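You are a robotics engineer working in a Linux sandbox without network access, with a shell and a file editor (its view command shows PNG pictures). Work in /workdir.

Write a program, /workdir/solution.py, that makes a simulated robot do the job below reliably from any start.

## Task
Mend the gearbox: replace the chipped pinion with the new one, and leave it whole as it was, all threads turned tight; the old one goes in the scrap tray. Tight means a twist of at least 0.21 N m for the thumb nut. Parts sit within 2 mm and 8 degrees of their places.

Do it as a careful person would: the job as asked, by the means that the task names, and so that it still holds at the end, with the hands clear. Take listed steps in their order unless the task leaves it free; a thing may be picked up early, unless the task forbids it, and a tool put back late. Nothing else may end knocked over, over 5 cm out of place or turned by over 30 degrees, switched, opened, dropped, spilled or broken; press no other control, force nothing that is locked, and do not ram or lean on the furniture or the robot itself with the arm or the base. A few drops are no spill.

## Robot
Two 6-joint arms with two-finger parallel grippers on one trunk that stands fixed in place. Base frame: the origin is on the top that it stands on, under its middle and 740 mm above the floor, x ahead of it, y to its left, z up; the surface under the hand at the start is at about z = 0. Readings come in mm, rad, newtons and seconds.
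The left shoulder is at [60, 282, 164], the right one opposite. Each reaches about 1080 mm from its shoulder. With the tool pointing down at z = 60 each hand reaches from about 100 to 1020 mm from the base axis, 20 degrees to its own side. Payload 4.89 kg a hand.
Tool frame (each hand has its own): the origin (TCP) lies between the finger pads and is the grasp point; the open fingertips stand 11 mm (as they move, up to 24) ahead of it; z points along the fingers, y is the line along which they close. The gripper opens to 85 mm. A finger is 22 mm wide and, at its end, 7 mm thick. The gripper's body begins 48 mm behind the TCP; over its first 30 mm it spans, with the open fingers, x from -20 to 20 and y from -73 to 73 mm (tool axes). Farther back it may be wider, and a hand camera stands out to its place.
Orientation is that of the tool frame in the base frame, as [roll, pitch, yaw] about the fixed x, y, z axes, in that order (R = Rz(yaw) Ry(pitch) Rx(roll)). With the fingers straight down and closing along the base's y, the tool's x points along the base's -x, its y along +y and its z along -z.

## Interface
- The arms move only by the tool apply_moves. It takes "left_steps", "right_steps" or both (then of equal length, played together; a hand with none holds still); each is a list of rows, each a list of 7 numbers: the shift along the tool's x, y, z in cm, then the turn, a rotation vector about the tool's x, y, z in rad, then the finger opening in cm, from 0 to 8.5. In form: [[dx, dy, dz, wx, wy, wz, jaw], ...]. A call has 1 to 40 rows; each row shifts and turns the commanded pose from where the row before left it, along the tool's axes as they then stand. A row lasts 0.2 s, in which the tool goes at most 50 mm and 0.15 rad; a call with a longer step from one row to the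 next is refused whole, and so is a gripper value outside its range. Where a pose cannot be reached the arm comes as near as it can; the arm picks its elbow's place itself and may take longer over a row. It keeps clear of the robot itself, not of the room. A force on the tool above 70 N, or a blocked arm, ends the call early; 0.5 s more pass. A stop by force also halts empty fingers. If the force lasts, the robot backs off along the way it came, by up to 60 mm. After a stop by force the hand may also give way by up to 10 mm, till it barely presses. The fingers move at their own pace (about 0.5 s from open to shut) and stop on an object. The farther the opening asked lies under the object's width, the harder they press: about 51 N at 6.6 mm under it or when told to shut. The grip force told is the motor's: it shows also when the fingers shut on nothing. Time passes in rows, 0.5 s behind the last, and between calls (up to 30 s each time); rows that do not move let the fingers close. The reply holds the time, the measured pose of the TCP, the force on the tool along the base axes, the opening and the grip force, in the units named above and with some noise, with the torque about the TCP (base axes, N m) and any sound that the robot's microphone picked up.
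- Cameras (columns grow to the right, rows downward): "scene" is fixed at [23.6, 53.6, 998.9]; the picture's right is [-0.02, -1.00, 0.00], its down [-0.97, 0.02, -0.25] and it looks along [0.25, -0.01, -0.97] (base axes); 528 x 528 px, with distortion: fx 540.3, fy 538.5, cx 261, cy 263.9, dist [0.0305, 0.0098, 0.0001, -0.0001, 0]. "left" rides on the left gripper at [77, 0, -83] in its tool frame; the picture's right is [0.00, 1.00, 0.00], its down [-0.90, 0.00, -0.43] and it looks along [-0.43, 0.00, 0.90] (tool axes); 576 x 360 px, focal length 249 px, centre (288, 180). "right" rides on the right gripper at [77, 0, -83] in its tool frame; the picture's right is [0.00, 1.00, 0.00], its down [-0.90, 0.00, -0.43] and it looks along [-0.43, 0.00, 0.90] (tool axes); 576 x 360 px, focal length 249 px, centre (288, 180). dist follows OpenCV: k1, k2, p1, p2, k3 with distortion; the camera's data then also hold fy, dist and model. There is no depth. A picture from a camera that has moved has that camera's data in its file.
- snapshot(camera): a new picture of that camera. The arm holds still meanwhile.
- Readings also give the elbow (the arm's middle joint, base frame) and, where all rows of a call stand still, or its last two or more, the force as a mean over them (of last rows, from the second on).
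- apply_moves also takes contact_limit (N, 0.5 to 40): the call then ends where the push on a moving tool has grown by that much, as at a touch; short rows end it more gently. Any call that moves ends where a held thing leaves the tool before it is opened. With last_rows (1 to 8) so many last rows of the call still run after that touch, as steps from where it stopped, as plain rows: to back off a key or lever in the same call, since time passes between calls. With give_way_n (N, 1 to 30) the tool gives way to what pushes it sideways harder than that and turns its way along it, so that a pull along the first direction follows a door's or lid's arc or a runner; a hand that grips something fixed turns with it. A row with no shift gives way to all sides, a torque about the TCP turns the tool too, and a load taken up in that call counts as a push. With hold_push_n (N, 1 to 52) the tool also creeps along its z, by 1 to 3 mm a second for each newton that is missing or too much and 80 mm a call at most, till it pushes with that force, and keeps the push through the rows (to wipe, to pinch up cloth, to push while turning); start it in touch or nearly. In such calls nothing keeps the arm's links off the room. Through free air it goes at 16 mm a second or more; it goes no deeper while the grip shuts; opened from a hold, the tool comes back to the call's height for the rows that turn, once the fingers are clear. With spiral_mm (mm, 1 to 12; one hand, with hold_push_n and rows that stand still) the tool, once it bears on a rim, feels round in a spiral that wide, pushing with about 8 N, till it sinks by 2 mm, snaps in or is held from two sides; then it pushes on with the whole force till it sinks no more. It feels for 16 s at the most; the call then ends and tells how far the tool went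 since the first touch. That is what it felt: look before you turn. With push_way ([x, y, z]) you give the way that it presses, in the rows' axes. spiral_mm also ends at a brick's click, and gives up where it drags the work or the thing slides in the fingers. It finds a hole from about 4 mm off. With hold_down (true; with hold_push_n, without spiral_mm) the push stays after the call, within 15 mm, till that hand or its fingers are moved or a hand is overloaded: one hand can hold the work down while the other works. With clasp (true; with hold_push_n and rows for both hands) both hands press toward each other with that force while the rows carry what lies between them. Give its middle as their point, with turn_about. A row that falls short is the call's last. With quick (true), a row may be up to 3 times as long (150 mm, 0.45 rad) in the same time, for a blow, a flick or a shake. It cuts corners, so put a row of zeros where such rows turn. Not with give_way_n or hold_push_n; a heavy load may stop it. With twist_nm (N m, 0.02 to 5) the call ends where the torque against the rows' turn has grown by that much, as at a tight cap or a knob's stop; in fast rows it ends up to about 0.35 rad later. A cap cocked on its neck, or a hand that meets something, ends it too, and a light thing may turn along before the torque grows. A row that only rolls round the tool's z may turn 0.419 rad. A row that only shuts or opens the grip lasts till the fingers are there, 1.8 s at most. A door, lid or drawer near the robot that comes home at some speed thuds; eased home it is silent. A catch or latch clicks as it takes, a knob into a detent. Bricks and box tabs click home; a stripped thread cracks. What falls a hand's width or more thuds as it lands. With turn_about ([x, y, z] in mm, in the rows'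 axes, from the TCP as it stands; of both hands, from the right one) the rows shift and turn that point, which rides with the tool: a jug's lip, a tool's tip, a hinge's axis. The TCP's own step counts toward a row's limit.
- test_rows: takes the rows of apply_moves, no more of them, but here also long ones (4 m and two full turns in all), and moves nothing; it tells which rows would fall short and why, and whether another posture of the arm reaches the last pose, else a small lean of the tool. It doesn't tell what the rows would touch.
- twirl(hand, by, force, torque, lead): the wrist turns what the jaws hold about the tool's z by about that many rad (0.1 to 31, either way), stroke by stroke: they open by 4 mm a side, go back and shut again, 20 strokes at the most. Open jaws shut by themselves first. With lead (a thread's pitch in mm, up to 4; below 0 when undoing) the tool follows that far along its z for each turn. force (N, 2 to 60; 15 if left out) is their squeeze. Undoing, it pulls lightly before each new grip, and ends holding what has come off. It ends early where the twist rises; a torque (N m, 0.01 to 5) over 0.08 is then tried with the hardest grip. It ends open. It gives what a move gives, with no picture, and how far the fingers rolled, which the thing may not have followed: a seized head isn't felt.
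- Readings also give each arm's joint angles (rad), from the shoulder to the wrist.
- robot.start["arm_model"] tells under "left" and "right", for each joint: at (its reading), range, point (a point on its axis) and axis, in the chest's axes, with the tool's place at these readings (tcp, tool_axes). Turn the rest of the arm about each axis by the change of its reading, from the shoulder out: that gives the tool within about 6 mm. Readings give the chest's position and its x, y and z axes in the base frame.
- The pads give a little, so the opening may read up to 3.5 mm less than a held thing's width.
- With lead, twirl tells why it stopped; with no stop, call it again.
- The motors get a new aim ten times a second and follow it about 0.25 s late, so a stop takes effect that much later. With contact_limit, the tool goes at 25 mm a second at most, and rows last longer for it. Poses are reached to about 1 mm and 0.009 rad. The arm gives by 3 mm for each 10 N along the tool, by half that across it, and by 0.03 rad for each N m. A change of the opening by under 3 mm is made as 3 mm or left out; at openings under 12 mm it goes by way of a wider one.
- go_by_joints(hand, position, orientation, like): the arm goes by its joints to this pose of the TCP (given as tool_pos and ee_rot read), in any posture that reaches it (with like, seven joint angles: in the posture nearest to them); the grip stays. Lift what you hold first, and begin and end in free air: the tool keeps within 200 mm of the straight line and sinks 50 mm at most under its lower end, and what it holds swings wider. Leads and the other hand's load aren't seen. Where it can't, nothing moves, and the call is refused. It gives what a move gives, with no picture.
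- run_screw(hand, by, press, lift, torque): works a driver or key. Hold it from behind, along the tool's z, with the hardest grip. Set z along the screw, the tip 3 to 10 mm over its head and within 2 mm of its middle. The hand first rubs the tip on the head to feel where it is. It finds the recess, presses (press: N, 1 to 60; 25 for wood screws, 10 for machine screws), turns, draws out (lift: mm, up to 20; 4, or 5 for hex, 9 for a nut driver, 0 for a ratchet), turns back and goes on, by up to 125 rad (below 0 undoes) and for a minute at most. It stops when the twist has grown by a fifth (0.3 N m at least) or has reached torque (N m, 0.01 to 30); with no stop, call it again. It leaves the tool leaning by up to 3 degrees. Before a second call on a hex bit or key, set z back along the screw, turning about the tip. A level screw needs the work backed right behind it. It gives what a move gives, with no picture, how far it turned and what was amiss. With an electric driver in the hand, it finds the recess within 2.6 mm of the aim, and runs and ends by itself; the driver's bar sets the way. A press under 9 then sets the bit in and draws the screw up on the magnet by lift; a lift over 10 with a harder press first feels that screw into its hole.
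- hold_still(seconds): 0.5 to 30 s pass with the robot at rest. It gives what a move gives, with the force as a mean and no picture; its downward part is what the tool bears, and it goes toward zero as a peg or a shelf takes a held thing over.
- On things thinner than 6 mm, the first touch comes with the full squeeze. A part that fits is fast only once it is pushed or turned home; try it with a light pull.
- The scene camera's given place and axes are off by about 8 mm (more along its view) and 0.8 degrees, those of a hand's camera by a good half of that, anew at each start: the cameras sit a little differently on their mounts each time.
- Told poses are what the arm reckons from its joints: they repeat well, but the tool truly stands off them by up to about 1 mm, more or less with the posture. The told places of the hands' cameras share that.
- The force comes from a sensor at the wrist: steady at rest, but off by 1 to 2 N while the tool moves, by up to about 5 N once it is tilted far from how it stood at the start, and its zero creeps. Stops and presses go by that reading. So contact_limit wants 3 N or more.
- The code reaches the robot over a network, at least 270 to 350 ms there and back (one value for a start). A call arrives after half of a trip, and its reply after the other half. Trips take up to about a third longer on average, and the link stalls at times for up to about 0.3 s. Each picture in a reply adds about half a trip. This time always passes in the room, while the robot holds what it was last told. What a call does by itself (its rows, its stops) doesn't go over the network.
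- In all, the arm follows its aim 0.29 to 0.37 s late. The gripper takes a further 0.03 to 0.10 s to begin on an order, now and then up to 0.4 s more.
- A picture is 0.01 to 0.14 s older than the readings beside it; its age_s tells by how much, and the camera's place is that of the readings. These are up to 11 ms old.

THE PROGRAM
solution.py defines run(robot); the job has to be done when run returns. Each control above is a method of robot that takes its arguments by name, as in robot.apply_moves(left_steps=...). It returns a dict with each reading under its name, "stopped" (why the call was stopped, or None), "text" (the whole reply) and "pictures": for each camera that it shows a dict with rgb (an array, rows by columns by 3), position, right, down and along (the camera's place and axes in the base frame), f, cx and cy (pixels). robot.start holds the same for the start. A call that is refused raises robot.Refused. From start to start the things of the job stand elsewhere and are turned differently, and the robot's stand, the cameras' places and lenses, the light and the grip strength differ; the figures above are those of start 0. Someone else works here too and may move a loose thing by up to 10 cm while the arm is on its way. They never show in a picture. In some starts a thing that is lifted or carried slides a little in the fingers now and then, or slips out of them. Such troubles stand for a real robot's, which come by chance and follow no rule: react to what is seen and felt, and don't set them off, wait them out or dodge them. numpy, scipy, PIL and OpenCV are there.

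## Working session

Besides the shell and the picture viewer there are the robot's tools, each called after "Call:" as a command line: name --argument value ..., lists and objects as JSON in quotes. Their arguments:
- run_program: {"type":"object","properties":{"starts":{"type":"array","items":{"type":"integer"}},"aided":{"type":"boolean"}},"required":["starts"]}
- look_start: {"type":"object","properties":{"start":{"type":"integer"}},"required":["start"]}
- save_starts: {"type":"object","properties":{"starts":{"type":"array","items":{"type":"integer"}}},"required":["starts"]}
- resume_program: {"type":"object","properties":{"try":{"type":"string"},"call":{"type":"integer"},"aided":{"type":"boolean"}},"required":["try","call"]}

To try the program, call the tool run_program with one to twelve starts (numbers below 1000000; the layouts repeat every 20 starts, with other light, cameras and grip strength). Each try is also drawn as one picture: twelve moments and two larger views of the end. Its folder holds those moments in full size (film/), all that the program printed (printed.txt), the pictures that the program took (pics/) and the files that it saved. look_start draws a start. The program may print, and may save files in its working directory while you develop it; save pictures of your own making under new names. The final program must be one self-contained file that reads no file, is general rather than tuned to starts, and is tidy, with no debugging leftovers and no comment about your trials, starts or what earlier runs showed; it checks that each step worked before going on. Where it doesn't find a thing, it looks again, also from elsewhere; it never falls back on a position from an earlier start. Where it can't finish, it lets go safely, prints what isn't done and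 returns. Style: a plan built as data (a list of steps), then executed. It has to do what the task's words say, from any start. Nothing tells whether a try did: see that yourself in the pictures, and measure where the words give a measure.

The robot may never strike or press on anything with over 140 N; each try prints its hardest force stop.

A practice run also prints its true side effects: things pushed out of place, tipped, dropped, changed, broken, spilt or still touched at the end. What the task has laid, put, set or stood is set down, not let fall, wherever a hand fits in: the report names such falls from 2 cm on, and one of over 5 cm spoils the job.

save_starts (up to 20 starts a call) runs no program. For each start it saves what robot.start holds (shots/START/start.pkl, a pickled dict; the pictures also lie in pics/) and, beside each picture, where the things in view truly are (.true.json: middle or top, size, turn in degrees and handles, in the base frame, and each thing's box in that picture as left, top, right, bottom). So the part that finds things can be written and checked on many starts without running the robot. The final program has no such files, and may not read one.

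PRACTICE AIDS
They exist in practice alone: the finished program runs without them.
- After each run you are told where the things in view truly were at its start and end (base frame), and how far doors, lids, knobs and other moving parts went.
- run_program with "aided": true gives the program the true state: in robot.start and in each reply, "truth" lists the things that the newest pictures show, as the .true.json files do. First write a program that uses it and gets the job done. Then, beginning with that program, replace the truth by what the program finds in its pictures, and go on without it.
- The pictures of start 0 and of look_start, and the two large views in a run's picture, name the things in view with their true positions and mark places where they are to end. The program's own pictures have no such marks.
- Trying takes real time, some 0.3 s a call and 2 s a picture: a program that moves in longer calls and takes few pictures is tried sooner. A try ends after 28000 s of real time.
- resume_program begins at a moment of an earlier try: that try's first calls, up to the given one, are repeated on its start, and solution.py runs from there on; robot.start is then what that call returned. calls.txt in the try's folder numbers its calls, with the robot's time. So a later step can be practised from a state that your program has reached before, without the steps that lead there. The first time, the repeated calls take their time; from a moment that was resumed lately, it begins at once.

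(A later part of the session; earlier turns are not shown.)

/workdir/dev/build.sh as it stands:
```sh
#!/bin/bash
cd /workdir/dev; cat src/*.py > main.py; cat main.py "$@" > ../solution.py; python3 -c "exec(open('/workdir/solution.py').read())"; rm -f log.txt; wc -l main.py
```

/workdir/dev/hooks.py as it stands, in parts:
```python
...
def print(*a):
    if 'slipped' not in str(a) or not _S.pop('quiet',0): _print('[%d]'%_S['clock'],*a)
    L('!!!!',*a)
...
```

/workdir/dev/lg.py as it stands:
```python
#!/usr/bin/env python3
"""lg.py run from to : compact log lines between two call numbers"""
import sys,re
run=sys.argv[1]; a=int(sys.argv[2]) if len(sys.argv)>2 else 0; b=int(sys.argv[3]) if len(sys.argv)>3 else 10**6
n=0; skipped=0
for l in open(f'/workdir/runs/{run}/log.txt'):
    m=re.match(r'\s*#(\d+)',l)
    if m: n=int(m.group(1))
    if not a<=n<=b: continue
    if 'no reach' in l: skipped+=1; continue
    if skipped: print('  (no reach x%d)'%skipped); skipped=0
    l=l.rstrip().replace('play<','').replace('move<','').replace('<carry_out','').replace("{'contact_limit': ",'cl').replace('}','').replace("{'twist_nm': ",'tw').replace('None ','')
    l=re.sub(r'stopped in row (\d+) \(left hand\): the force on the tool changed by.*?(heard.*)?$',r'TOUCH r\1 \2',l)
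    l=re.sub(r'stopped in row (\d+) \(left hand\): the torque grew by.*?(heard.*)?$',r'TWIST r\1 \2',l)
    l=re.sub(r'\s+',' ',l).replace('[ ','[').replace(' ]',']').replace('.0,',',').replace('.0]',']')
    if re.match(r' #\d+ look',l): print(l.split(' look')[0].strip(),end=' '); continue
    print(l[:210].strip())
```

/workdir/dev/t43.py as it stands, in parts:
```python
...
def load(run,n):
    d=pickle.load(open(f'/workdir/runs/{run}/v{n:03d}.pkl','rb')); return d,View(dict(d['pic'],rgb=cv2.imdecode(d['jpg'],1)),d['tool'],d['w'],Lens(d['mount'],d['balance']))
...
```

```bash
cd /workdir/dev; ./lg.py 040_start12 0 110 | cut -c1-200
```

```text
STEP put the bridge back t0
#2 t483 look_from<look_at n8 (392.4 364.9 213.2 y-106.1 t0.2) F [1. 1. -0.1] T-0.01 w84.9 g0
#3 #5 t488 look_from<look_at n18 (393.2 364.7 212.2 y14.2 t0.2) F [-0.3 0.4 0.1] T-0.01 w84.9 g0
#6 #8 t493 look_from<look_at n17 (392.5 364.8 212.9 y134.2 t0.3) F [0.1 1. 1.2] T-0.03 w84.9 g0
#9 = examine bridge True (404.3 416.9 14.0 y37.1 t92.7) mid [408.3 419.9 13.8] score 0.95 TRUE [408, 421, 15] y-53.0 t90
!!!! drag bridge
#11 t502 drag_clear n19 (408.8 420.4 68.7 y-0.2 t0.3) F [0.1 0.6 0.6] T-0.02 w0.0 g35
#12 t504 drag_clear n8 cl4 (408.5 420.9 54.2 y-0.1 t0.1) F [0.5 0.5 1.3] T-0.01 w0.0 g35 TOUCH r8
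#13 t508 drag_clear<_drag n16 {'hold_push_n': 7, 'push_way': [-0, -0, 1] (429.6 432.8 51.9 y-0.1 t0.1) F [0.5 -0.1 0.4] T0.00 w0.0 g34
#14 t510 drag_clear n4 (429.2 432.6 84.6 y-0.1 t0.1) F [0.6 0.8 -0.6] T0.00 w0.0 g35
#16 t514 look_from<look_at n14 (408.6 419.6 212.4 y-97.3 t0.3) F [0.7 1. 0.3] T-0.01 w85.2 g0
#17 #19 t519 look_from<look_at n17 (408.2 419.8 212.5 y22.6 t0.1) F [0.5 -0.2 -0.2] T-0.03 w85.2 g0
#20 #22 t525 look_from<look_at n18 (407.8 419.8 213.4 y142.8 t0.4) F [1.1 0.5 -0.5] T-0.01 w85.2 g0
#23 = examine bridge True (421.6 427.1 0.0 y37.0 t0.0) mid [421.6 427.1 5.] score 0.89 TRUE [421, 427, 5] y-53.0 t180
#25 t536 stand_up n29 (440.1 402.9 55.8 y-53.1 t0.4) F [1.1 0.4 1.4] T0.00 w38.4 g0
#26 t538 seize n9 cl5 (440.2 401.9 24.3 y-53.0 t0.2) F [0.2 0.9 0.5] T0.01 w38.4 g0
#27 t540 seize<g n1 (440.0 401.8 24.3 y-53.0 t0.2) F [0. 0.9 0.7] T-0.02 w30.1 g45
= seize bridge (421.6 427.1 -0.0 y37.0 t0.0) mid [421.6 427.1 5.] grasp (-31.3 0.5 -24.2 y89.9 t0.2) score TRUE [421, 427, 5] y-53.0 t180
#29 t545 park n21 (365.8 633.5 62.2 y37.1 t0.2) F [0.4 0.3 -1.4] T0.00 w30.1 g45
#30 = track_held bridge (340.8 614.5 38.1 y127.0 t0.4) mid [340.8 614.5 43.1] grasp (-31.3 0.0 -24.2 y89.9 t0.2) score 0.95 TRUE [340, 614, 43] y37.0 t180
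#31 t550 set_down<park n15 cl3 (365.1 634.0 24.1 y37.0 t0.4) F [0.4 0.6 -0.1] T-0.01 w30.1 g45 TOUCH r14
#32 t552 release<set_down n5 (364.8 633.7 56.2 y37.0 t0.1) F [0.1 0.7 0.1] T-0.02 w43.1 g0
#34 t556 look_from<look_at n17 (340.3 615.5 212.5 y-61.8 t0.2) F [0.6 0.7 0.4] T-0.02 w85.2 g0
#35 #37 t562 look_from<look_at n17 (340.1 614.8 213.0 y57.9 t0.1) F [-0.1 0.2 0.5] T-0.02 w85.2 g0
#38 #40 t567 look_from<look_at n18 (340.2 615.0 212.9 y178.0 t0.3) F [0.1 0.7 0.8] T-0.02 w85.2 g0
#41 = examine bridge True (340.0 614.8 0.0 y126.9 t0.0) mid [340. 614.8 5.] score 0.91
#43 t574 approach n21 (340.1 614.5 56.3 y36.9 t0.5) F [1.1 0.5 2.1] T-0.01 w43.7 g0
#44 = locate bridge True (339.9 615.2 0.0 y126.9 t0.0) mid [339.9 615.2 5.] score 0.95
#45 t578 seize n9 cl5 (340.3 615.6 24.6 y36.9 t0.2) F [1.1 0.2 0.9] T0.01 w43.7 g0
#46 t580 seize<g n1 (340.3 615.5 24.6 y36.9 t0.3) F [0.7 0.1 1.5] T-0.01 w30.1 g45
= seize bridge (339.9 615.2 -0.0 y126.9 t0.0) mid [339.9 615.2 5.] grasp (-0.6 -0.1 -24.6 y90.0 t0.3) score None
#47 = pick bridge (339.6 615.3 -0.0 y126.9 t0.0) mid [339.6 615.3 5.] grasp (-0.8 0.2 -24.6 y90.0 t0.3) score [0.99] TRUE [339, 615, 5] y37.0 t180
#48 t587 present n30 (248.3 119.2 129.0 y-90.1 t0.6) F [0.5 0.4 -0.8] T-0.02 w30.1 g44
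#49 = track_held bridge (248.7 119.8 104.4 y-0.1 t0.3) mid [248.6 119.8 109.4] grasp (-0.8 0.2 -24.6 y90.0 t0.3) score 0.86 TRUE [248, 120, 109] y-90.0 t180
#50 t592 feel_in n18 cl6 (250.4 119.1 90.7 y-90.0 t0.6) F [0.5 0.2 -0.5] T-0.01 w30.1 g45 TOUCH r18
#51 t594 release<put_in n5 (250.2 118.6 122.5 y-90.0 t0.3) F [0.2 -0.1 0.2] T-0.03 w43.7 g0
#52 = measure_on_axis bridge True (250.4 120.0 66.2 y-0.0 t0.0) mid [250.4 120. 71.2] score 0.88
STEP screw the left nut on t594
#54 t603 approach n33 (398.9 419.9 57.9 y131.2 t0.2) F [0.9 -0.2 0.8] T0.00 w43.7 g0
#55 #57 t612 look_from<look_at n34 (398.8 420.1 145.7 y-96.6 t0.5) F [0. 0.5 0.] T-0.03 w85.2 g0
#58 #60 t617 look_from<look_at n17 (399.4 419.7 145.6 y23.1 t0.1) F [0.6 0.2 -0.7] T-0.04 w85.2 g0
#61 #63 t622 look_from<look_at n18 (399.5 419.7 145.7 y143.3 t0.1) F [0.9 -0.1 -0.2] T-0.01 w85.2 g0
#64 = examine left nut True (353.0 353.6 16.5 y-13.9 t92.3) mid [342.9 350.7 16.1] score 0.7
= locate left nut False (353.0 353.6 16.5 y-13.9 t92.3) mid [342.9 350.7 16.1] score 0.7
#66 t638 stand_up n20 (327.7 337.5 63.4 y15.0 t19.0) F [0.6 1.2 1.3] T0.00 w37.5 g0
#67 t641 seize n11 cl5 (329.2 342.4 31.5 y15.0 t19.0) F [1.1 0.4 1.7] T0.04 w37.5 g0
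#68 t642 seize<g n1 (329.2 342.3 31.6 y15.0 t19.0) F [1.5 0.6 1.8] T0.06 w29.4 g45
= seize left nut (353.0 353.6 16.5 y-13.9 t92.3) mid [342.9 350.7 16.1] grasp (22.2 0.1 -20.7 y-15.2 t80.2) score None
#76 t650 park n13 (535.7 509.1 70.3 y1.3 t10.2) F [-0.3 0.2 0.1] T-0.01 w29.4 g45
#77 = track_held left nut (560.4 510.2 53.2 y-13.1 t90.4) mid [549.9 509.8 53.2] grasp (21.3 0.4 -21.2 y-14.2 t80.2) score 0.8
#78 t653 set_down<park n15 cl3 (536.4 509.3 32.6 y0.0 t10.2) F [0.7 0.9 1.7] T-0.02 w29.4 g45 TOUCH r13
#79 t656 release<set_down n5 (536.3 509.2 64.7 y0.0 t10.2) F [1.3 0.1 -0.4] T-0.04 w42.5 g0
#81 t660 look_from<look_at n16 (551.0 509.6 145.6 y-94.2 t0.4) F [0.7 0.3 -0.1] T-0.02 w85.2 g0
#82 #84 t665 look_from<look_at n18 (551.2 509.5 145.1 y26.3 t0.3) F [0.6 0.9 0.2] T-0.02 w85.2 g0
#85 #87 t671 look_from<look_at n17 (550.5 509.1 145.6 y145.8 t0.0) F [0.5 0. 0.6] T-0.03 w85.2 g0
#88 = examine left nut True (561.3 508.9 15.6 y-17.1 t90.9) mid [550.8 509.1 15.4] score 0.84
#90 t679 stand_up n12 (522.1 508.8 50.2 y178.6 t50.6) F [1.3 -0.1 0.5] T0.03 w37.2 g0
#91 t682 seize n11 cl5 (535.4 509.4 23.9 y178.6 t51.0) F [0.7 0. -0.3] T0.01 w37.2 g0
#92 t684 seize<g n1 (535.3 509.3 24.1 y178.6 t51.1) F [0.7 0.1 0.6] T-0.07 w29.1 g45
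= seize left nut (561.3 508.9 15.6 y-17.1 t90.9) mid [550.8 509.1 15.4] grasp (-9.7 0.2 -25.5 y164.8 t39.8) score None
#94 t689 park n22 (548.9 680.7 64.3 y88.0 t40.1) F [1.5 0.1 1.6] T0.16 w29.1 g45
#95 = track_held left nut (549.0 689.9 38.4 y-107.3 t0.3) mid [549. 689.8 48.9] grasp (-9.7 0.2 -25.7 y164.7 t39.8) score 0.78
#96 t694 set_down<park n15 cl3 (549.9 680.7 25.9 y88.1 t40.1) F [0.8 0.7 2.4] T0.07 w29.1 g45 TOUCH r13
#97 t696 release<set_down n5 (549.9 680.8 57.9 y88.6 t40.1) F [1.4 0.3 0.9] T0.12 w43.1 g0
#99 t703 look_from<look_at n29 (550.3 690.2 225.9 y-77.4 t0.0) F [0.3 0.5 1.2] T0.00 w85.2 g0
#100 #102 t708 look_from<look_at n18 (549.7 689.9 251.4 y42.5 t0.2) F [1.4 1. 1.] T-0.01 w84.9 g0
#103 #105 t714 look_from<look_at n18 (550.2 690.1 266.0 y162.7 t0.4) F [-0.3 0.1 0.3] T-0.01 w85.2 g0
#106 = examine left nut True (550.6 690.4 0.0 y15.9 t0.0) mid [550.6 690.4 10.5] score 0.92
#108 t728 stand_up n22 (543.0 682.6 59.7 y45.9 t19.7) F [0. 1. 0.8] T-0.03 w37.2 g0
#109 t731 seize n10 cl5 (547.2 686.7 28.9 y45.9 t20.1) F [0.3 0.9 0.9] T0.00 w37.2 g0
#110 t732 seize<g n1 (547.1 686.6 28.9 y45.9 t20.2) F [0.8 0.9 1.1] T0.00 w30.1 g45
= seize left nut (550.6 690.4 0.0 y15.9 t0.0) mid [550.6 690.4 10.5] grasp (-5.2 0.2 -28.9 y-29.9 t20.2) score None
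```

```bash
cd /workdir/dev; python3 - <<'E'
import pickle,cv2,numpy as np
def im(run,n):
    d=pickle.load(open(f'/workdir/runs/{run}/v{n:03d}.pkl','rb')); print([t for t in d['truth'] if 'bridge' in t['name']]); return cv2.imdecode(d['jpg'],1)[...,::-1]
A=[im('039_start12',192),im('040_start12',47),im('039_start12',189),im('040_start12',44)]
A=[cv2.resize(a[60:300,100:480],None,fx=2.4,fy=2.4,interpolation=cv2.INTER_CUBIC) for a in A]
cv2.imwrite('m.png',np.vstack([np.hstack(A[:2]),np.hstack(A[2:])]))
E
```

```text
[{'name': 'bearing bridge', 'centre': [460.0, 480.0, 5.0], 'size': [220.0, 30.0, 10.0], 'yaw': -45.0, 'tilt': 0, 'foot_top_z': [0.0, 10.0]}]
[{'name': 'bearing bridge', 'centre': [339.0, 615.0, 5.0], 'size': [220.0, 30.0, 10.0], 'yaw': 37.0, 'tilt': 180, 'foot_top_z': [0.0, 10.0]}]
[{'name': 'bearing bridge', 'centre': [460.0, 480.0, 5.0], 'size': [220.0, 30.0, 10.0], 'yaw': -45.0, 'tilt': 0, 'foot_top_z': [0.0, 10.0]}]
[]
```

View /workdir/dev/m.png

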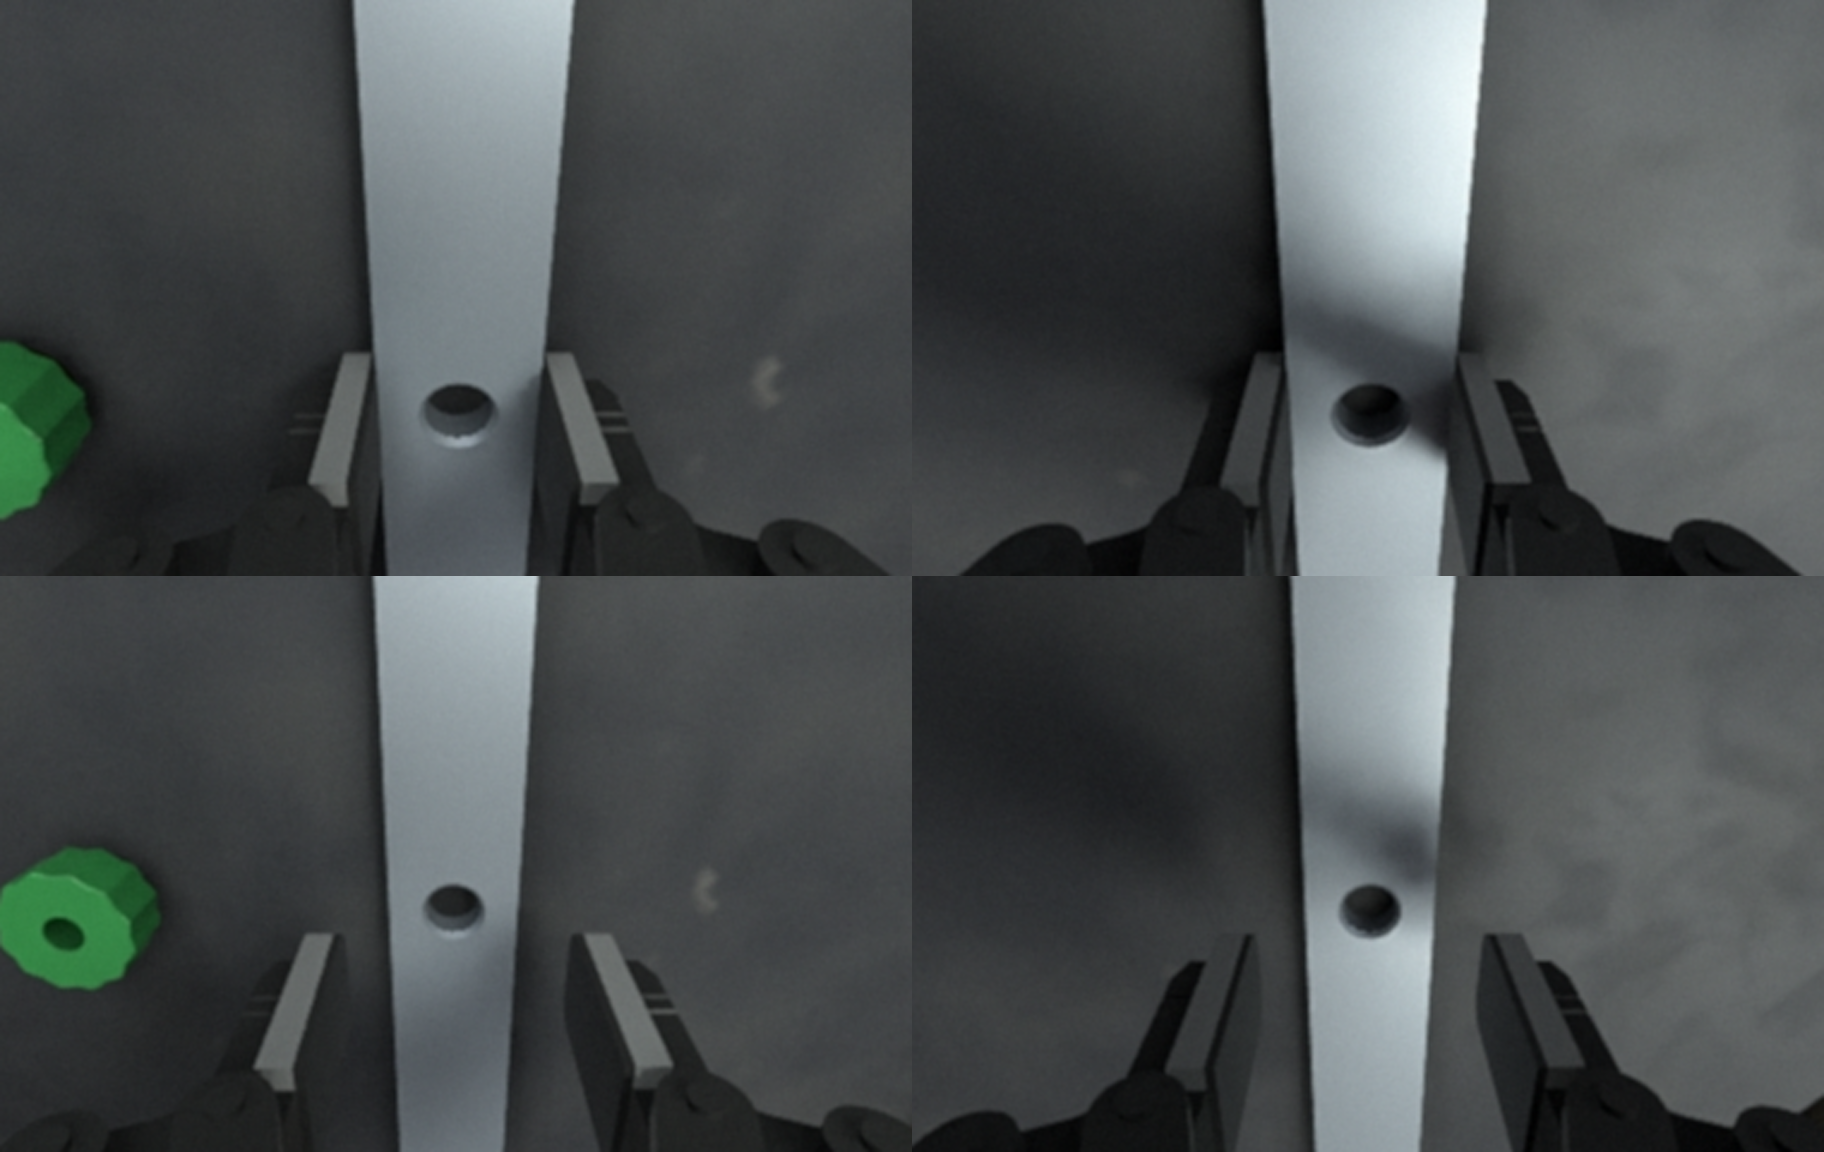

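```bash
cd /workdir/dev; cat x3.py; ./build.sh hooks.py x3.py
```

```text
# ---- deliberate drops during carries
_mv=Job.move; _R={}
def _move(self,waypoints,step=40.0,**o):
    if 'rng' not in _R: _R['rng']=np.random.default_rng(int(abs(self.robot.start['left_tool_pos'][0]*1000+self.robot.start['right_tool_pos'][1]*77))+SEED); _R['done']=set()
    rng=_R['rng']; p=self.held
    if p and step==32.0 and not p.lost and _S['step'] not in _R['done'] and len(waypoints)>3:
        _R['done'].add(_S['step'])
        if rng.random()<P_DROP:
            W=[w for w in waypoints if w is not None]; k=rng.integers(1,len(W)-1); t=W[k]
            lean=rng.uniform(0,50) if p.shape is not BRIDGE else rng.uniform(0,10)
            t=self.above_all(raised(t,rng.uniform(0,25))@pose(about_y=-lean if rng.random()<.7 else lean*.6))
            if self.arm.reaches(self.route(t)):
                _mv(self,self.route(t),step); self.arm.jaw=p.width+25; v=rng.uniform(-12,12,2)
                self.arm.play([self.arm.row((*v,0))]*2+[self.arm.row()]*3); L('DROPPED',p.name,_d(t@DOWN)); _S['quiet']=1
                self.arm.stopped='left the tool'; self.check_held()
    return _mv(self,waypoints,step,**o)
Job.move=_move
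P_DROP,SEED=0.3,7
1548 main.py
```

Call:
run_program --starts '[3,5,7,9,10,13,15,16,18,19]' --aided true

```text
start 3: the program ran to its end; ended at 888 s after 352 calls; force stops 0; side effects: none; picture: runs/041_start3/film.png
truly, at the start (base frame, mm): ring gear middle [300.0, 120.0, 25.0], turned -90.0 degrees; sun gear middle [300.0, 120.0, 49.0], turned -90.0 degrees; pinion middle [206.0, -92.0, 14.0], turned 23.0 degrees; pinion middle [338.0, 120.0, 30.0], turned 10.0 degrees; pinion middle [281.0, 152.0, 30.0], turned 130.0 degrees; pin spider middle [309.0, 120.0, 54.0], turned -90.0 degrees; bearing bridge middle [300.0, 120.0, 71.0], turned -90.0 degrees; thumb nut middle [300.0, 215.0, 87.0], turned -90.0 degrees; thumb nut middle [300.0, 25.0, 87.0], turned -90.0 degrees; drive knob middle [300.0, 120.0, 94.0], turned -90.0 degrees; chipped pinion middle [281.0, 87.0, 30.0], turned -110.0 degrees; scrap tray top [336.0, -195.0, 4.0], turned -39.0 degrees; gearbox leaflet middle [552.0, 24.0, 133.0], turned -93.0 degrees; circlip carton middle [710.0, -210.0, 30.0], turned -86.0 degrees; scrap tray middle [336.0, -195.0, 15.0], turned -39.0 degrees; grease carton middle [710.0, -325.0, 26.0], turned -91.0 degrees
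truly, at the end (base frame, mm): ring gear middle [300.0, 120.0, 25.0], turned -90.0 degrees; sun gear middle [300.0, 120.0, 49.0], turned -90.0 degrees; pinion middle [281.0, 88.0, 30.0], turned 170.0 degrees; pinion middle [337.0, 120.0, 30.0], turned 10.0 degrees; pinion middle [281.0, 153.0, 30.0], turned 130.0 degrees; pin spider middle [296.0, 112.0, 54.0], turned 150.0 degrees; bearing bridge middle [300.0, 120.0, 71.0], turned -90.0 degrees; thumb nut middle [300.0, 215.0, 87.0], turned 128.0 degrees; thumb nut middle [300.0, 25.0, 87.0], turned 107.0 degrees; drive knob middle [300.0, 120.0, 94.0], turned -90.0 degrees; chipped pinion middle [337.0, -195.0, 18.0], turned 142.0 degrees; scrap tray top [337.0, -196.0, 4.0], turned -39.0 degrees; gearbox leaflet middle [552.0, 24.0, 133.0], turned -93.0 degrees; scrap tray middle [337.0, -196.0, 15.0], turned -39.0 degrees
[887] The gearbox is mended.

start 5: the program ran to its end; ended at 868 s after 348 calls; force stops 0; side effects: none; picture: runs/041_start5/film.png
truly, at the start (base frame, mm): ring gear middle [300.0, 120.0, 25.0], turned -90.0 degrees; sun gear middle [300.0, 120.0, 49.0], turned -90.0 degrees; pinion middle [338.0, 120.0, 30.0], turned 10.0 degrees; pinion middle [281.0, 152.0, 30.0], turned 130.0 degrees; pin spider middle [309.0, 120.0, 54.0], turned -90.0 degrees; bearing bridge middle [300.0, 120.0, 71.0], turned -90.0 degrees; thumb nut middle [300.0, 215.0, 87.0], turned -90.0 degrees; thumb nut middle [300.0, 25.0, 87.0], turned -90.0 degrees; drive knob middle [300.0, 120.0, 94.0], turned -90.0 degrees; chipped pinion middle [281.0, 88.0, 30.0], turned -110.0 degrees; gearbox leaflet middle [566.0, 124.0, 133.0], turned -87.0 degrees; circlip carton middle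 [710.0, -210.0, 30.0], turned -86.0 degrees
truly, at the end (base frame, mm): ring gear middle [300.0, 120.0, 25.0], turned -90.0 degrees; sun gear middle [300.0, 120.0, 49.0], turned -89.0 degrees; pinion middle [282.0, 88.0, 30.0], turned -90.0 degrees; pinion middle [338.0, 120.0, 30.0], turned 10.0 degrees; pinion middle [281.0, 152.0, 30.0], turned 130.0 degrees; pin spider middle [310.0, 120.0, 54.0], turned -90.0 degrees; bearing bridge middle [301.0, 120.0, 71.0], turned -90.0 degrees; thumb nut middle [300.0, 215.0, 87.0], turned 73.0 degrees; thumb nut middle [300.0, 25.0, 87.0], turned -139.0 degrees; drive knob middle [300.0, 120.0, 94.0], turned -90.0 degrees; chipped pinion middle [211.0, -213.0, 18.0], turned 125.0 degrees; scrap tray top [211.0, -215.0, 4.0], turned -86.0 degrees; gearbox leaflet middle [566.0, 124.0, 133.0], turned -87.0 degrees; scrap tray middle [211.0, -215.0, 15.0], turned -86.0 degrees
[867] The gearbox is mended.

start 7: the program ran to its end; ended at 1125 s after 462 calls; force stops 0; side effects: none; picture: runs/041_start7/film.png
truly, at the start (base frame, mm): ring gear middle [300.0, 120.0, 25.0], turned -90.0 degrees; pinion middle [137.0, -100.0, 14.0], turned -140.0 degrees; pinion middle [338.0, 120.0, 30.0], turned 10.0 degrees; pinion middle [281.0, 152.0, 30.0], turned 130.0 degrees; pin spider middle [309.0, 120.0, 54.0], turned -90.0 degrees; bearing bridge middle [300.0, 120.0, 71.0], turned -90.0 degrees; thumb nut middle [300.0, 215.0, 87.0], turned -90.0 degrees; thumb nut middle [300.0, 25.0, 87.0], turned -90.0 degrees; drive knob middle [300.0, 120.0, 94.0], turned -90.0 degrees; chipped pinion middle [281.0, 88.0, 30.0], turned -110.0 degrees; scrap tray top [356.0, -158.0, 4.0], turned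 -67.0 degrees; gearbox leaflet middle [606.0, 159.0, 133.0], turned -103.0 degrees; circlip carton middle [710.0, -210.0, 30.0], turned -86.0 degrees; scrap tray middle [356.0, -158.0, 15.0], turned -67.0 degrees; grease carton middle [710.0, -325.0, 26.0], turned -91.0 degrees; shim carton middle [710.0, 450.0, 22.0], turned -96.0 degrees
truly, at the end (base frame, mm): ring gear middle [300.0, 120.0, 25.0], turned -90.0 degrees; sun gear middle [300.0, 120.0, 49.0], turned -89.0 degrees; pinion middle [282.0, 87.0, 30.0], turned 89.0 degrees; pinion middle [338.0, 120.0, 30.0], turned 10.0 degrees; pinion middle [281.0, 152.0, 30.0], turned 130.0 degrees; pin spider middle [310.0, 120.0, 54.0], turned -90.0 degrees; bearing bridge middle [300.0, 119.0, 71.0], turned -90.0 degrees; thumb nut middle [300.0, 215.0, 87.0], turned 124.0 degrees; thumb nut middle [300.0, 25.0, 87.0], turned 125.0 degrees; drive knob middle [300.0, 120.0, 94.0], turned -68.0 degrees; chipped pinion middle [355.0, -159.0, 18.0], turned 17.0 degrees; scrap tray top [356.0, -158.0, 4.0], turned -67.0 degrees; gearbox leaflet middle [606.0, 159.0, 133.0], turned -103.0 degrees; scrap tray middle [356.0, -158.0, 15.0], turned -67.0 degrees
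[55] Could not pull the knob off: the knob has slipped out of the fingers.
[325] Could not lift the bridge off: the bridge has slipped out of the fingers.
[416] Could not put the chipped pinion in the scrap tray: the chipped pinion has slipped out of the fingers.
[1124] The gearbox is mended.

start 9: the program ran to its end; ended at 968 s after 378 calls; force stops 0; side effects: none; picture: runs/041_start9/film.png
truly, at the start (base frame, mm): ring gear middle [300.0, 120.0, 25.0], turned -90.0 degrees; sun gear middle [300.0, 120.0, 49.0], turned -90.0 degrees; pinion middle [353.0, -112.0, 14.0], turned 63.0 degrees; pinion middle [338.0, 120.0, 30.0], turned 10.0 degrees; pinion middle [281.0, 152.0, 30.0], turned 130.0 degrees; pin spider middle [309.0, 120.0, 54.0], turned -90.0 degrees; bearing bridge middle [300.0, 120.0, 71.0], turned -90.0 degrees; thumb nut middle [300.0, 215.0, 87.0], turned -90.0 degrees; thumb nut middle [300.0, 25.0, 87.0], turned -90.0 degrees; drive knob middle [300.0, 120.0, 94.0], turned -90.0 degrees; chipped pinion middle [281.0, 88.0, 30.0], turned -110.0 degrees; gearbox leaflet middle [531.0, 25.0, 133.0], turned -94.0 degrees; shim carton middle [710.0, 450.0, 22.0], turned -96.0 degrees; circlip carton middle [710.0, -210.0, 30.0], turned -86.0 degrees; seal carton middle [710.0, 565.0, 26.0], turned -91.0 degrees; grease carton middle [710.0, -325.0, 26.0], turned -91.0 degrees
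truly, at the end (base frame, mm): ring gear middle [300.0, 120.0, 25.0], turned -90.0 degrees; sun gear middle [300.0, 120.0, 49.0], turned -91.0 degrees; pinion middle [281.0, 88.0, 30.0], turned 130.0 degrees; pinion middle [338.0, 120.0, 30.0], turned 10.0 degrees; pinion middle [281.0, 153.0, 30.0], turned 130.0 degrees; pin spider middle [309.0, 120.0, 54.0], turned -90.0 degrees; bearing bridge middle [300.0, 119.0, 71.0], turned -90.0 degrees; thumb nut middle [300.0, 215.0, 87.0], turned -111.0 degrees; thumb nut middle [300.0, 25.0, 87.0], turned -8.0 degrees; drive knob middle [300.0, 120.0, 94.0], turned 21.0 degrees; chipped pinion middle [211.0, -197.0, 18.0], turned 130.0 degrees; scrap tray top [212.0, -197.0, 4.0], turned -86.0 degrees; gearbox leaflet middle [531.0, 25.0, 133.0], turned -94.0 degrees; scrap tray middle [212.0, -197.0, 15.0], turned -86.0 degrees
[967] The gearbox is mended.

start 10: the program ran to its end; ended at 1108 s after 474 calls; force stops 0; side effects: none; picture: runs/041_start10/film.png
truly, at the start (base frame, mm): ring gear middle [300.0, 120.0, 25.0], turned -90.0 degrees; sun gear middle [300.0, 120.0, 49.0], turned -90.0 degrees; pinion middle [224.0, -102.0, 14.0], turned 95.0 degrees; pinion middle [338.0, 120.0, 30.0], turned 10.0 degrees; pinion middle [281.0, 152.0, 30.0], turned 130.0 degrees; pin spider middle [309.0, 120.0, 54.0], turned -90.0 degrees; bearing bridge middle [300.0, 120.0, 71.0], turned -90.0 degrees; thumb nut middle [300.0, 215.0, 87.0], turned -90.0 degrees; thumb nut middle [300.0, 25.0, 87.0], turned -90.0 degrees; drive knob middle [300.0, 120.0, 94.0], turned -90.0 degrees; chipped pinion middle [281.0, 87.0, 30.0], turned -110.0 degrees; scrap tray top [350.0, -189.0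, 4.0], turned -60.0 degrees; circlip carton middle [710.0, -210.0, 30.0], turned -86.0 degrees; gearbox leaflet middle [586.0, 129.0, 133.0], turned -79.0 degrees; scrap tray middle [350.0, -189.0, 15.0], turned -60.0 degrees; shim carton middle [710.0, 450.0, 22.0], turned -96.0 degrees
truly, at the end (base frame, mm): ring gear middle [300.0, 120.0, 25.0], turned -90.0 degrees; sun gear middle [300.0, 120.0, 49.0], turned -89.0 degrees; pinion middle [224.0, -102.0, 14.0], turned 95.0 degrees; pinion middle [338.0, 120.0, 30.0], turned 10.0 degrees; pinion middle [281.0, 152.0, 30.0], turned 130.0 degrees; pin spider middle [310.0, 120.0, 54.0], turned -90.0 degrees; bearing bridge middle [300.0, 120.0, 71.0], turned -90.0 degrees; thumb nut middle [133.0, 470.0, 15.0], turned 37.0 degrees; thumb nut middle [300.0, 25.0, 87.0], turned -90.0 degrees; drive knob middle [430.0, -74.0, 14.0], turned -90.0 degrees; chipped pinion middle [281.0, 87.0, 30.0], turned -110.0 degrees; scrap tray top [350.0, -189.0, 4.0], turned -60.0 degrees; gearbox leaflet middle [586.0, 129.0, 133.0], turned -79.0 degrees; scrap tray middle [350.0, -189.0, 15.0], turned -60.0 degrees
[326] Could not undo the left nut: the left nut is not to be seen.
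[519] Could not undo the left nut: the left nut is not to be seen.
[713] Could not undo the left nut: the left nut is not to be seen.
[909] Could not undo the left nut: the left nut is not to be seen.
[1104] Could not undo the left nut: the left nut is not to be seen.
[1108] Not done: undo the left nut; undo the right nut; lift the bridge off; find the pins; lift the spider off; find the chipped pinion; put the chipped pinion in the scrap tray; put the new pinion in; put the spider back; put the bridge back; screw the left nut on; turn the left nut tight; screw the right nut on; turn the right nut tight; put the knob back; press the knob home; take the hand away.

start 13: the program ran to its end; ended at 911 s after 349 calls; force stops 0; side effects: none; picture: runs/041_start13/film.png
truly, at the start (base frame, mm): ring gear middle [300.0, 120.0, 25.0], turned -90.0 degrees; sun gear middle [300.0, 120.0, 49.0], turned -90.0 degrees; pinion middle [300.0, -70.0, 14.0], turned 13.0 degrees; pinion middle [338.0, 120.0, 30.0], turned 10.0 degrees; pinion middle [281.0, 152.0, 30.0], turned 130.0 degrees; pin spider middle [309.0, 120.0, 54.0], turned -90.0 degrees; bearing bridge middle [300.0, 120.0, 71.0], turned -90.0 degrees; thumb nut middle [300.0, 215.0, 87.0], turned -90.0 degrees; thumb nut middle [300.0, 25.0, 87.0], turned -90.0 degrees; drive knob middle [300.0, 120.0, 94.0], turned -90.0 degrees; chipped pinion middle [281.0, 88.0, 30.0], turned -110.0 degrees; circlip carton middle [710.0, -210.0, 30.0], turned -86.0 degrees; gearbox leaflet middle [619.0, 144.0, 133.0], turned -105.0 degrees; shim carton middle [710.0, 450.0, 22.0], turned -96.0 degrees; grease carton middle [710.0, -325.0, 26.0], turned -91.0 degrees; seal carton middle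 [710.0, 565.0, 26.0], turned -91.0 degrees
truly, at the end (base frame, mm): ring gear middle [300.0, 120.0, 25.0], turned -90.0 degrees; sun gear middle [300.0, 120.0, 49.0], turned -90.0 degrees; pinion middle [281.0, 88.0, 30.0], turned 89.0 degrees; pinion middle [338.0, 120.0, 30.0], turned 10.0 degrees; pinion middle [281.0, 153.0, 30.0], turned 130.0 degrees; pin spider middle [310.0, 120.0, 54.0], turned -90.0 degrees; bearing bridge middle [300.0, 121.0, 71.0], turned -90.0 degrees; thumb nut middle [300.0, 215.0, 87.0], turned -63.0 degrees; thumb nut middle [300.0, 25.0, 87.0], turned -51.0 degrees; drive knob middle [300.0, 120.0, 94.0], turned -89.0 degrees; chipped pinion middle [159.0, -165.0, 18.0], turned 122.0 degrees; scrap tray top [159.0, -167.0, 4.0], turned -94.0 degrees; gearbox leaflet middle [619.0, 144.0, 133.0], turned -105.0 degrees; scrap tray middle [159.0, -167.0, 15.0], turned -94.0 degrees
[910] The gearbox is mended.

start 15: the program ran to its end; ended at 763 s after 302 calls; force stops 0; side effects: none; picture: runs/041_start15/film.png
truly, at the start (base frame, mm): ring gear middle [300.0, 120.0, 25.0], turned -90.0 degrees; sun gear middle [300.0, 120.0, 49.0], turned -90.0 degrees; pinion middle [249.0, -34.0, 14.0], turned -18.0 degrees; pinion middle [338.0, 120.0, 30.0], turned 10.0 degrees; pinion middle [281.0, 152.0, 30.0], turned 130.0 degrees; pin spider middle [309.0, 120.0, 54.0], turned -90.0 degrees; bearing bridge middle [300.0, 120.0, 71.0], turned -90.0 degrees; thumb nut middle [300.0, 215.0, 87.0], turned -90.0 degrees; thumb nut middle [300.0, 25.0, 87.0], turned -90.0 degrees; drive knob middle [300.0, 120.0, 94.0], turned -90.0 degrees; chipped pinion middle [281.0, 87.0, 30.0], turned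 -110.0 degrees; scrap tray top [233.0, -180.0, 4.0], turned 163.0 degrees; gearbox leaflet middle [546.0, 158.0, 133.0], turned -73.0 degrees; circlip carton middle [710.0, -210.0, 30.0], turned -86.0 degrees; grease carton middle [710.0, -325.0, 26.0], turned -91.0 degrees; scrap tray middle [233.0, -180.0, 15.0], turned 163.0 degrees
truly, at the end (base frame, mm): ring gear middle [300.0, 120.0, 25.0], turned -90.0 degrees; sun gear middle [300.0, 120.0, 49.0], turned -91.0 degrees; pinion middle [281.0, 88.0, 30.0], turned 30.0 degrees; pinion middle [338.0, 120.0, 30.0], turned 10.0 degrees; pinion middle [281.0, 152.0, 30.0], turned 130.0 degrees; pin spider middle [309.0, 119.0, 54.0], turned -90.0 degrees; bearing bridge middle [301.0, 120.0, 71.0], turned -90.0 degrees; thumb nut middle [300.0, 215.0, 87.0], turned 126.0 degrees; thumb nut middle [300.0, 25.0, 87.0], turned 116.0 degrees; drive knob middle [300.0, 120.0, 94.0], turned -91.0 degrees; chipped pinion middle [234.0, -179.0, 18.0], turned 123.0 degrees; scrap tray top [233.0, -180.0, 4.0], turned 163.0 degrees; gearbox leaflet middle [546.0, 158.0, 133.0], turned -73.0 degrees; scrap tray middle [233.0, -180.0, 15.0], turned 163.0 degrees
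[762] The gearbox is mended.

start 16: the program ran to its end; ended at 1259 s after 524 calls; force stops 0; side effects: none; picture: runs/041_start16/film.png
truly, at the start (base frame, mm): ring gear middle [300.0, 120.0, 25.0], turned -90.0 degrees; sun gear middle [300.0, 120.0, 49.0], turned -90.0 degrees; pinion middle [307.0, -75.0, 14.0], turned -57.0 degrees; pinion middle [338.0, 120.0, 30.0], turned 10.0 degrees; pinion middle [281.0, 152.0, 30.0], turned 130.0 degrees; pin spider middle [309.0, 120.0, 54.0], turned -90.0 degrees; bearing bridge middle [300.0, 120.0, 71.0], turned -90.0 degrees; thumb nut middle [300.0, 215.0, 87.0], turned -90.0 degrees; thumb nut middle [300.0, 25.0, 87.0], turned -90.0 degrees; drive knob middle [300.0, 120.0, 94.0], turned -90.0 degrees; chipped pinion middle [281.0, 88.0, 30.0], turned -110.0 degrees; scrap tray top [384.0, -211.0, 4.0], turned -56.0 degrees; gearbox leaflet middle [578.0, 103.0, 133.0], turned -82.0 degrees; scrap tray middle [384.0, -211.0, 15.0], turned -56.0 degrees; shim carton middle [710.0, 450.0, 22.0], turned -96.0 degrees; circlip carton middle [710.0, -210.0, 30.0], turned -86.0 degrees
truly, at the end (base frame, mm): ring gear middle [299.0, 120.0, 25.0], turned -91.0 degrees; sun gear middle [300.0, 120.0, 49.0], turned -87.0 degrees; pinion middle [281.0, 87.0, 30.0], turned -13.0 degrees; pinion middle [337.0, 120.0, 30.0], turned 9.0 degrees; pinion middle [281.0, 153.0, 30.0], turned 129.0 degrees; pin spider middle [309.0, 120.0, 54.0], turned -90.0 degrees; bearing bridge middle [299.0, 121.0, 71.0], turned 90.0 degrees; thumb nut middle [300.0, 215.0, 87.0], turned 114.0 degrees; thumb nut middle [300.0, 25.0, 87.0], turned 79.0 degrees; drive knob middle [300.0, 120.0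, 94.0], turned -157.0 degrees; chipped pinion middle [383.0, -212.0, 18.0], turned 143.0 degrees; scrap tray top [384.0, -211.0, 4.0], turned -56.0 degrees; gearbox leaflet middle [578.0, 103.0, 133.0], turned -82.0 degrees; scrap tray middle [384.0, -211.0, 15.0], turned -56.0 degrees
[572] Could not lift the bridge off: the bridge has slipped out of the fingers.
[610] Could not lift the bridge off: the bridge has slipped out of the fingers.
[1259] The gearbox is mended.

start 18: the program ran to its end; ended at 1171 s after 533 calls; force stops 0; side effects: none; picture: runs/041_start18/film.png
truly, at the start (base frame, mm): ring gear middle [300.0, 120.0, 25.0], turned -90.0 degrees; sun gear middle [300.0, 120.0, 49.0], turned -90.0 degrees; pinion middle [344.0, -42.0, 14.0], turned 134.0 degrees; pinion middle [338.0, 120.0, 30.0], turned 10.0 degrees; pinion middle [281.0, 152.0, 30.0], turned 130.0 degrees; pin spider middle [309.0, 120.0, 54.0], turned -90.0 degrees; bearing bridge middle [300.0, 120.0, 71.0], turned -90.0 degrees; thumb nut middle [300.0, 215.0, 87.0], turned -90.0 degrees; thumb nut middle [300.0, 25.0, 87.0], turned -90.0 degrees; drive knob middle [300.0, 120.0, 94.0], turned -90.0 degrees; chipped pinion middle [281.0, 87.0, 30.0], turned -110.0 degrees; scrap tray top [312.0, -224.0, 4.0], turned -114.0 degrees; circlip carton middle [710.0, -210.0, 30.0], turned -86.0 degrees; shim carton middle [710.0, 450.0, 22.0], turned -96.0 degrees; gearbox leaflet middle [602.0, 104.0, 133.0], turned -77.0 degrees; grease carton middle [710.0, -325.0, 26.0], turned -91.0 degrees
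truly, at the end (base frame, mm): ring gear middle [300.0, 120.0, 25.0], turned -90.0 degrees; sun gear middle [300.0, 120.0, 49.0], turned -89.0 degrees; pinion middle [282.0, 87.0, 30.0], turned -171.0 degrees; pinion middle [338.0, 120.0, 30.0], turned 10.0 degrees; pinion middle [281.0, 152.0, 30.0], turned 130.0 degrees; pin spider middle [310.0, 120.0, 54.0], turned -91.0 degrees; bearing bridge middle [301.0, 120.0, 71.0], turned -90.0 degrees; thumb nut middle [300.0, 215.0, 87.0], turned 69.0 degrees; thumb nut middle [300.0, 25.0, 86.0], turned 114.0 degrees; drive knob middle [300.0, 120.0, 94.0], turned -91.0 degrees; chipped pinion middle [312.0, -222.0, 18.0], turned 126.0 degrees; scrap tray top [312.0, -224.0, 4.0], turned -114.0 degrees; gearbox leaflet middle [602.0, 104.0, 133.0], turned -77.0 degrees; scrap tray middle [312.0, -224.0, 15.0], turned -114.0 degrees
[1170] The gearbox is mended.

start 19: the program ran to its end; ended at 858 s after 343 calls; force stops 0; side effects: none; picture: runs/041_start19/film.png
truly, at the start (base frame, mm): ring gear middle [300.0, 120.0, 25.0], turned -90.0 degrees; sun gear middle [300.0, 120.0, 49.0], turned -90.0 degrees; pinion middle [281.0, 152.0, 30.0], turned 130.0 degrees; pin spider middle [309.0, 120.0, 54.0], turned -90.0 degrees; bearing bridge middle [300.0, 120.0, 71.0], turned -90.0 degrees; thumb nut middle [300.0, 215.0, 87.0], turned -90.0 degrees; thumb nut middle [300.0, 25.0, 87.0], turned -90.0 degrees; drive knob middle [300.0, 120.0, 94.0], turned -90.0 degrees; chipped pinion middle [281.0, 87.0, 30.0], turned -110.0 degrees; scrap tray top [353.0, -186.0, 4.0], turned -103.0 degrees; gearbox leaflet middle [615.0, 77.0, 133.0], turned -81.0 degrees; circlip carton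 middle [710.0, -210.0, 30.0], turned -86.0 degrees; scrap tray middle [353.0, -186.0, 15.0], turned -103.0 degrees; grease carton middle [710.0, -325.0, 26.0], turned -91.0 degrees; shim carton middle [710.0, 450.0, 22.0], turned -96.0 degrees; seal carton middle [710.0, 565.0, 26.0], turned -91.0 degrees
truly, at the end (base frame, mm): ring gear middle [300.0, 120.0, 25.0], turned -90.0 degrees; sun gear middle [300.0, 120.0, 49.0], turned -89.0 degrees; pinion middle [281.0, 87.0, 30.0], turned -11.0 degrees; pinion middle [338.0, 120.0, 30.0], turned 10.0 degrees; pinion middle [281.0, 152.0, 30.0], turned 129.0 degrees; pin spider middle [310.0, 120.0, 54.0], turned -90.0 degrees; bearing bridge middle [300.0, 120.0, 71.0], turned -90.0 degrees; thumb nut middle [300.0, 215.0, 86.0], turned 129.0 degrees; thumb nut middle [300.0, 25.0, 87.0], turned 129.0 degrees; drive knob middle [300.0, 120.0, 94.0], turned -144.0 degrees; chipped pinion middle [354.0, -184.0, 18.0], turned 142.0 degrees; scrap tray top [353.0, -187.0, 4.0], turned -103.0 degrees; gearbox leaflet middle [615.0, 77.0, 133.0], turned -81.0 degrees; scrap tray middle [353.0, -187.0, 15.0], turned -103.0 degrees
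[857] The gearbox is mended.
```

```bash
cd /workdir/dev; grep -c DROPPED ../runs/041_start*/log.txt; ./lg.py 041_start10 40 135 | cut -c1-170 | grep -v "look_at n"
```

```text
../runs/041_start10/log.txt:1
../runs/041_start13/log.txt:3
../runs/041_start15/log.txt:1
../runs/041_start16/log.txt:5
../runs/041_start18/log.txt:3
../runs/041_start19/log.txt:2
../runs/041_start3/log.txt:3
../runs/041_start5/log.txt:3
../runs/041_start7/log.txt:3
../runs/041_start9/log.txt:3
#40 t128 _move n1 (299.6 215.0 127.1 y134.4 t0.1) F [-0.2 0.2 -0.3] T-0.01 w28.8 g40
#42 t131 _move n5 (328.0 255.2 139.7 y134.5 t23.9) F [2.5 1. 1.6] T0.14 w28.8 g40
#43 t133 _park<unscrew n5 (354.5 262.4 133.8 y134.5 t24.2) F [2.5 1.1 1.4] T0.11 w54.8 g0 heard: thud
DROPPED left nut (327.7 255.4 140.0 y134.4 t24.0)
!!!! Could not undo the left nut: the left nut has slipped out of the fingers.
#44 t134 let_go n1 (354.4 262.4 133.8 y134.5 t24.2) F [2.2 1.1 1.5] T0.15 w64.8 g0
#45 t135 let_go n1 (354.3 262.1 149.7 y134.5 t24.1) F [2.5 1. 1.5] T0.13 w64.8 g0
#54 = measure_on_axis left nut False (354.5 262.4 0.0 y0.0 t0.0) mid [354.5 262.4 10.5] score 0.06 TRUE [300, 25, 87] y-90.0 t0
= examine left nut False (354.5 262.4 0.0 y0.0 t0.0) mid [354.5 262.4 10.5] score 0.06 TRUE [300, 25, 87] y-90.0 t0
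#66 = examine left nut False (354.5 262.4 0.0 y0.0 t0.0) mid [354.5 262.4 10.5] score 0.34 TRUE [300, 25, 87] y-90.0 t0
#84 = examine left nut False (354.5 262.4 0.0 y0.0 t0.0) mid [354.5 262.4 10.5] score 0.27 TRUE [300, 25, 87] y-90.0 t0
#85 t232 look_from<<genexpr> n18 (401.9 469.6 319.6 y0.0 t0.5) F [0.5 -0.7 -0.1] T0.01 w85.2 g0
#86 #87 t237 look_from<<genexpr> n14 (259.4 129.8 358.2 y0.1 t0.5) F [0.6 0. -0.1] T0.00 w85.2 g0
#88 #89 t240 look_from<<genexpr> n10 (229.7 -100.3 280.5 y0.1 t0.0) F [0.9 -0.3 0.2] T0.01 w85.2 g0
#99 = examine left nut False (354.5 262.4 0.0 y0.0 t0.0) mid [354.5 262.4 10.5] score 0.04 TRUE [300, 25, 87] y-90.0 t0
#100 t263 look_from<<genexpr> n16 (170.5 29.7 260.4 y0.2 t0.1) F [0.7 -0.4 0.2] T0.01 w85.2 g0
#110 = examine left nut False (354.5 262.4 0.0 y0.0 t0.0) mid [354.5 262.4 10.5] score 0.23 TRUE [300, 25, 87] y-90.0 t0
#111 t287 look_from<<genexpr> n21 (401.4 -199.5 329.9 y-39.5 t0.0) F [0.3 -0.5 -0.2] T0.00 w85.2 g0
#112 #113 t292 look_from<<genexpr> n18 (301.7 300.5 328.5 y39.9 t0.5) F [0.6 -0.6 0.2] T-0.01 w85.2 g0
#114 #115 t300 look_from<<genexpr> n32 (249.1 -149.9 278.8 y-89.9 t0.1) F [0.4 -0.1 0.2] T0.00 w85.2 g0
#116 #117 t307 look_from<<genexpr> n26 (404.1 559.0 321.0 y89.8 t0.2) F [0.2 -0.7 0.2] T0.00 w85.2 g0
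#127 = measure_on_axis left nut False (354.5 262.4 0.0 y0.0 t0.0) mid [354.5 262.4 10.5] score 0.03 TRUE [300, 25, 87] y-90.0 t0
= examine left nut False (354.5 262.4 0.0 y0.0 t0.0) mid [354.5 262.4 10.5] score 0.04 TRUE [300, 25, 87] y-90.0 t0
!!!! Could not undo the left nut: the left nut is not to be seen.
#128 t329 let_go n1 (300.2 120.0 145.6 y88.9 t0.2) F [0.4 -0.4 0.1] T-0.01 w85.2 g0
#129 t330 let_go n1 (300.1 119.8 149.5 y88.9 t0.2) F [0.4 -0.6 0.] T-0.02 w85.2 g0
#135 
```

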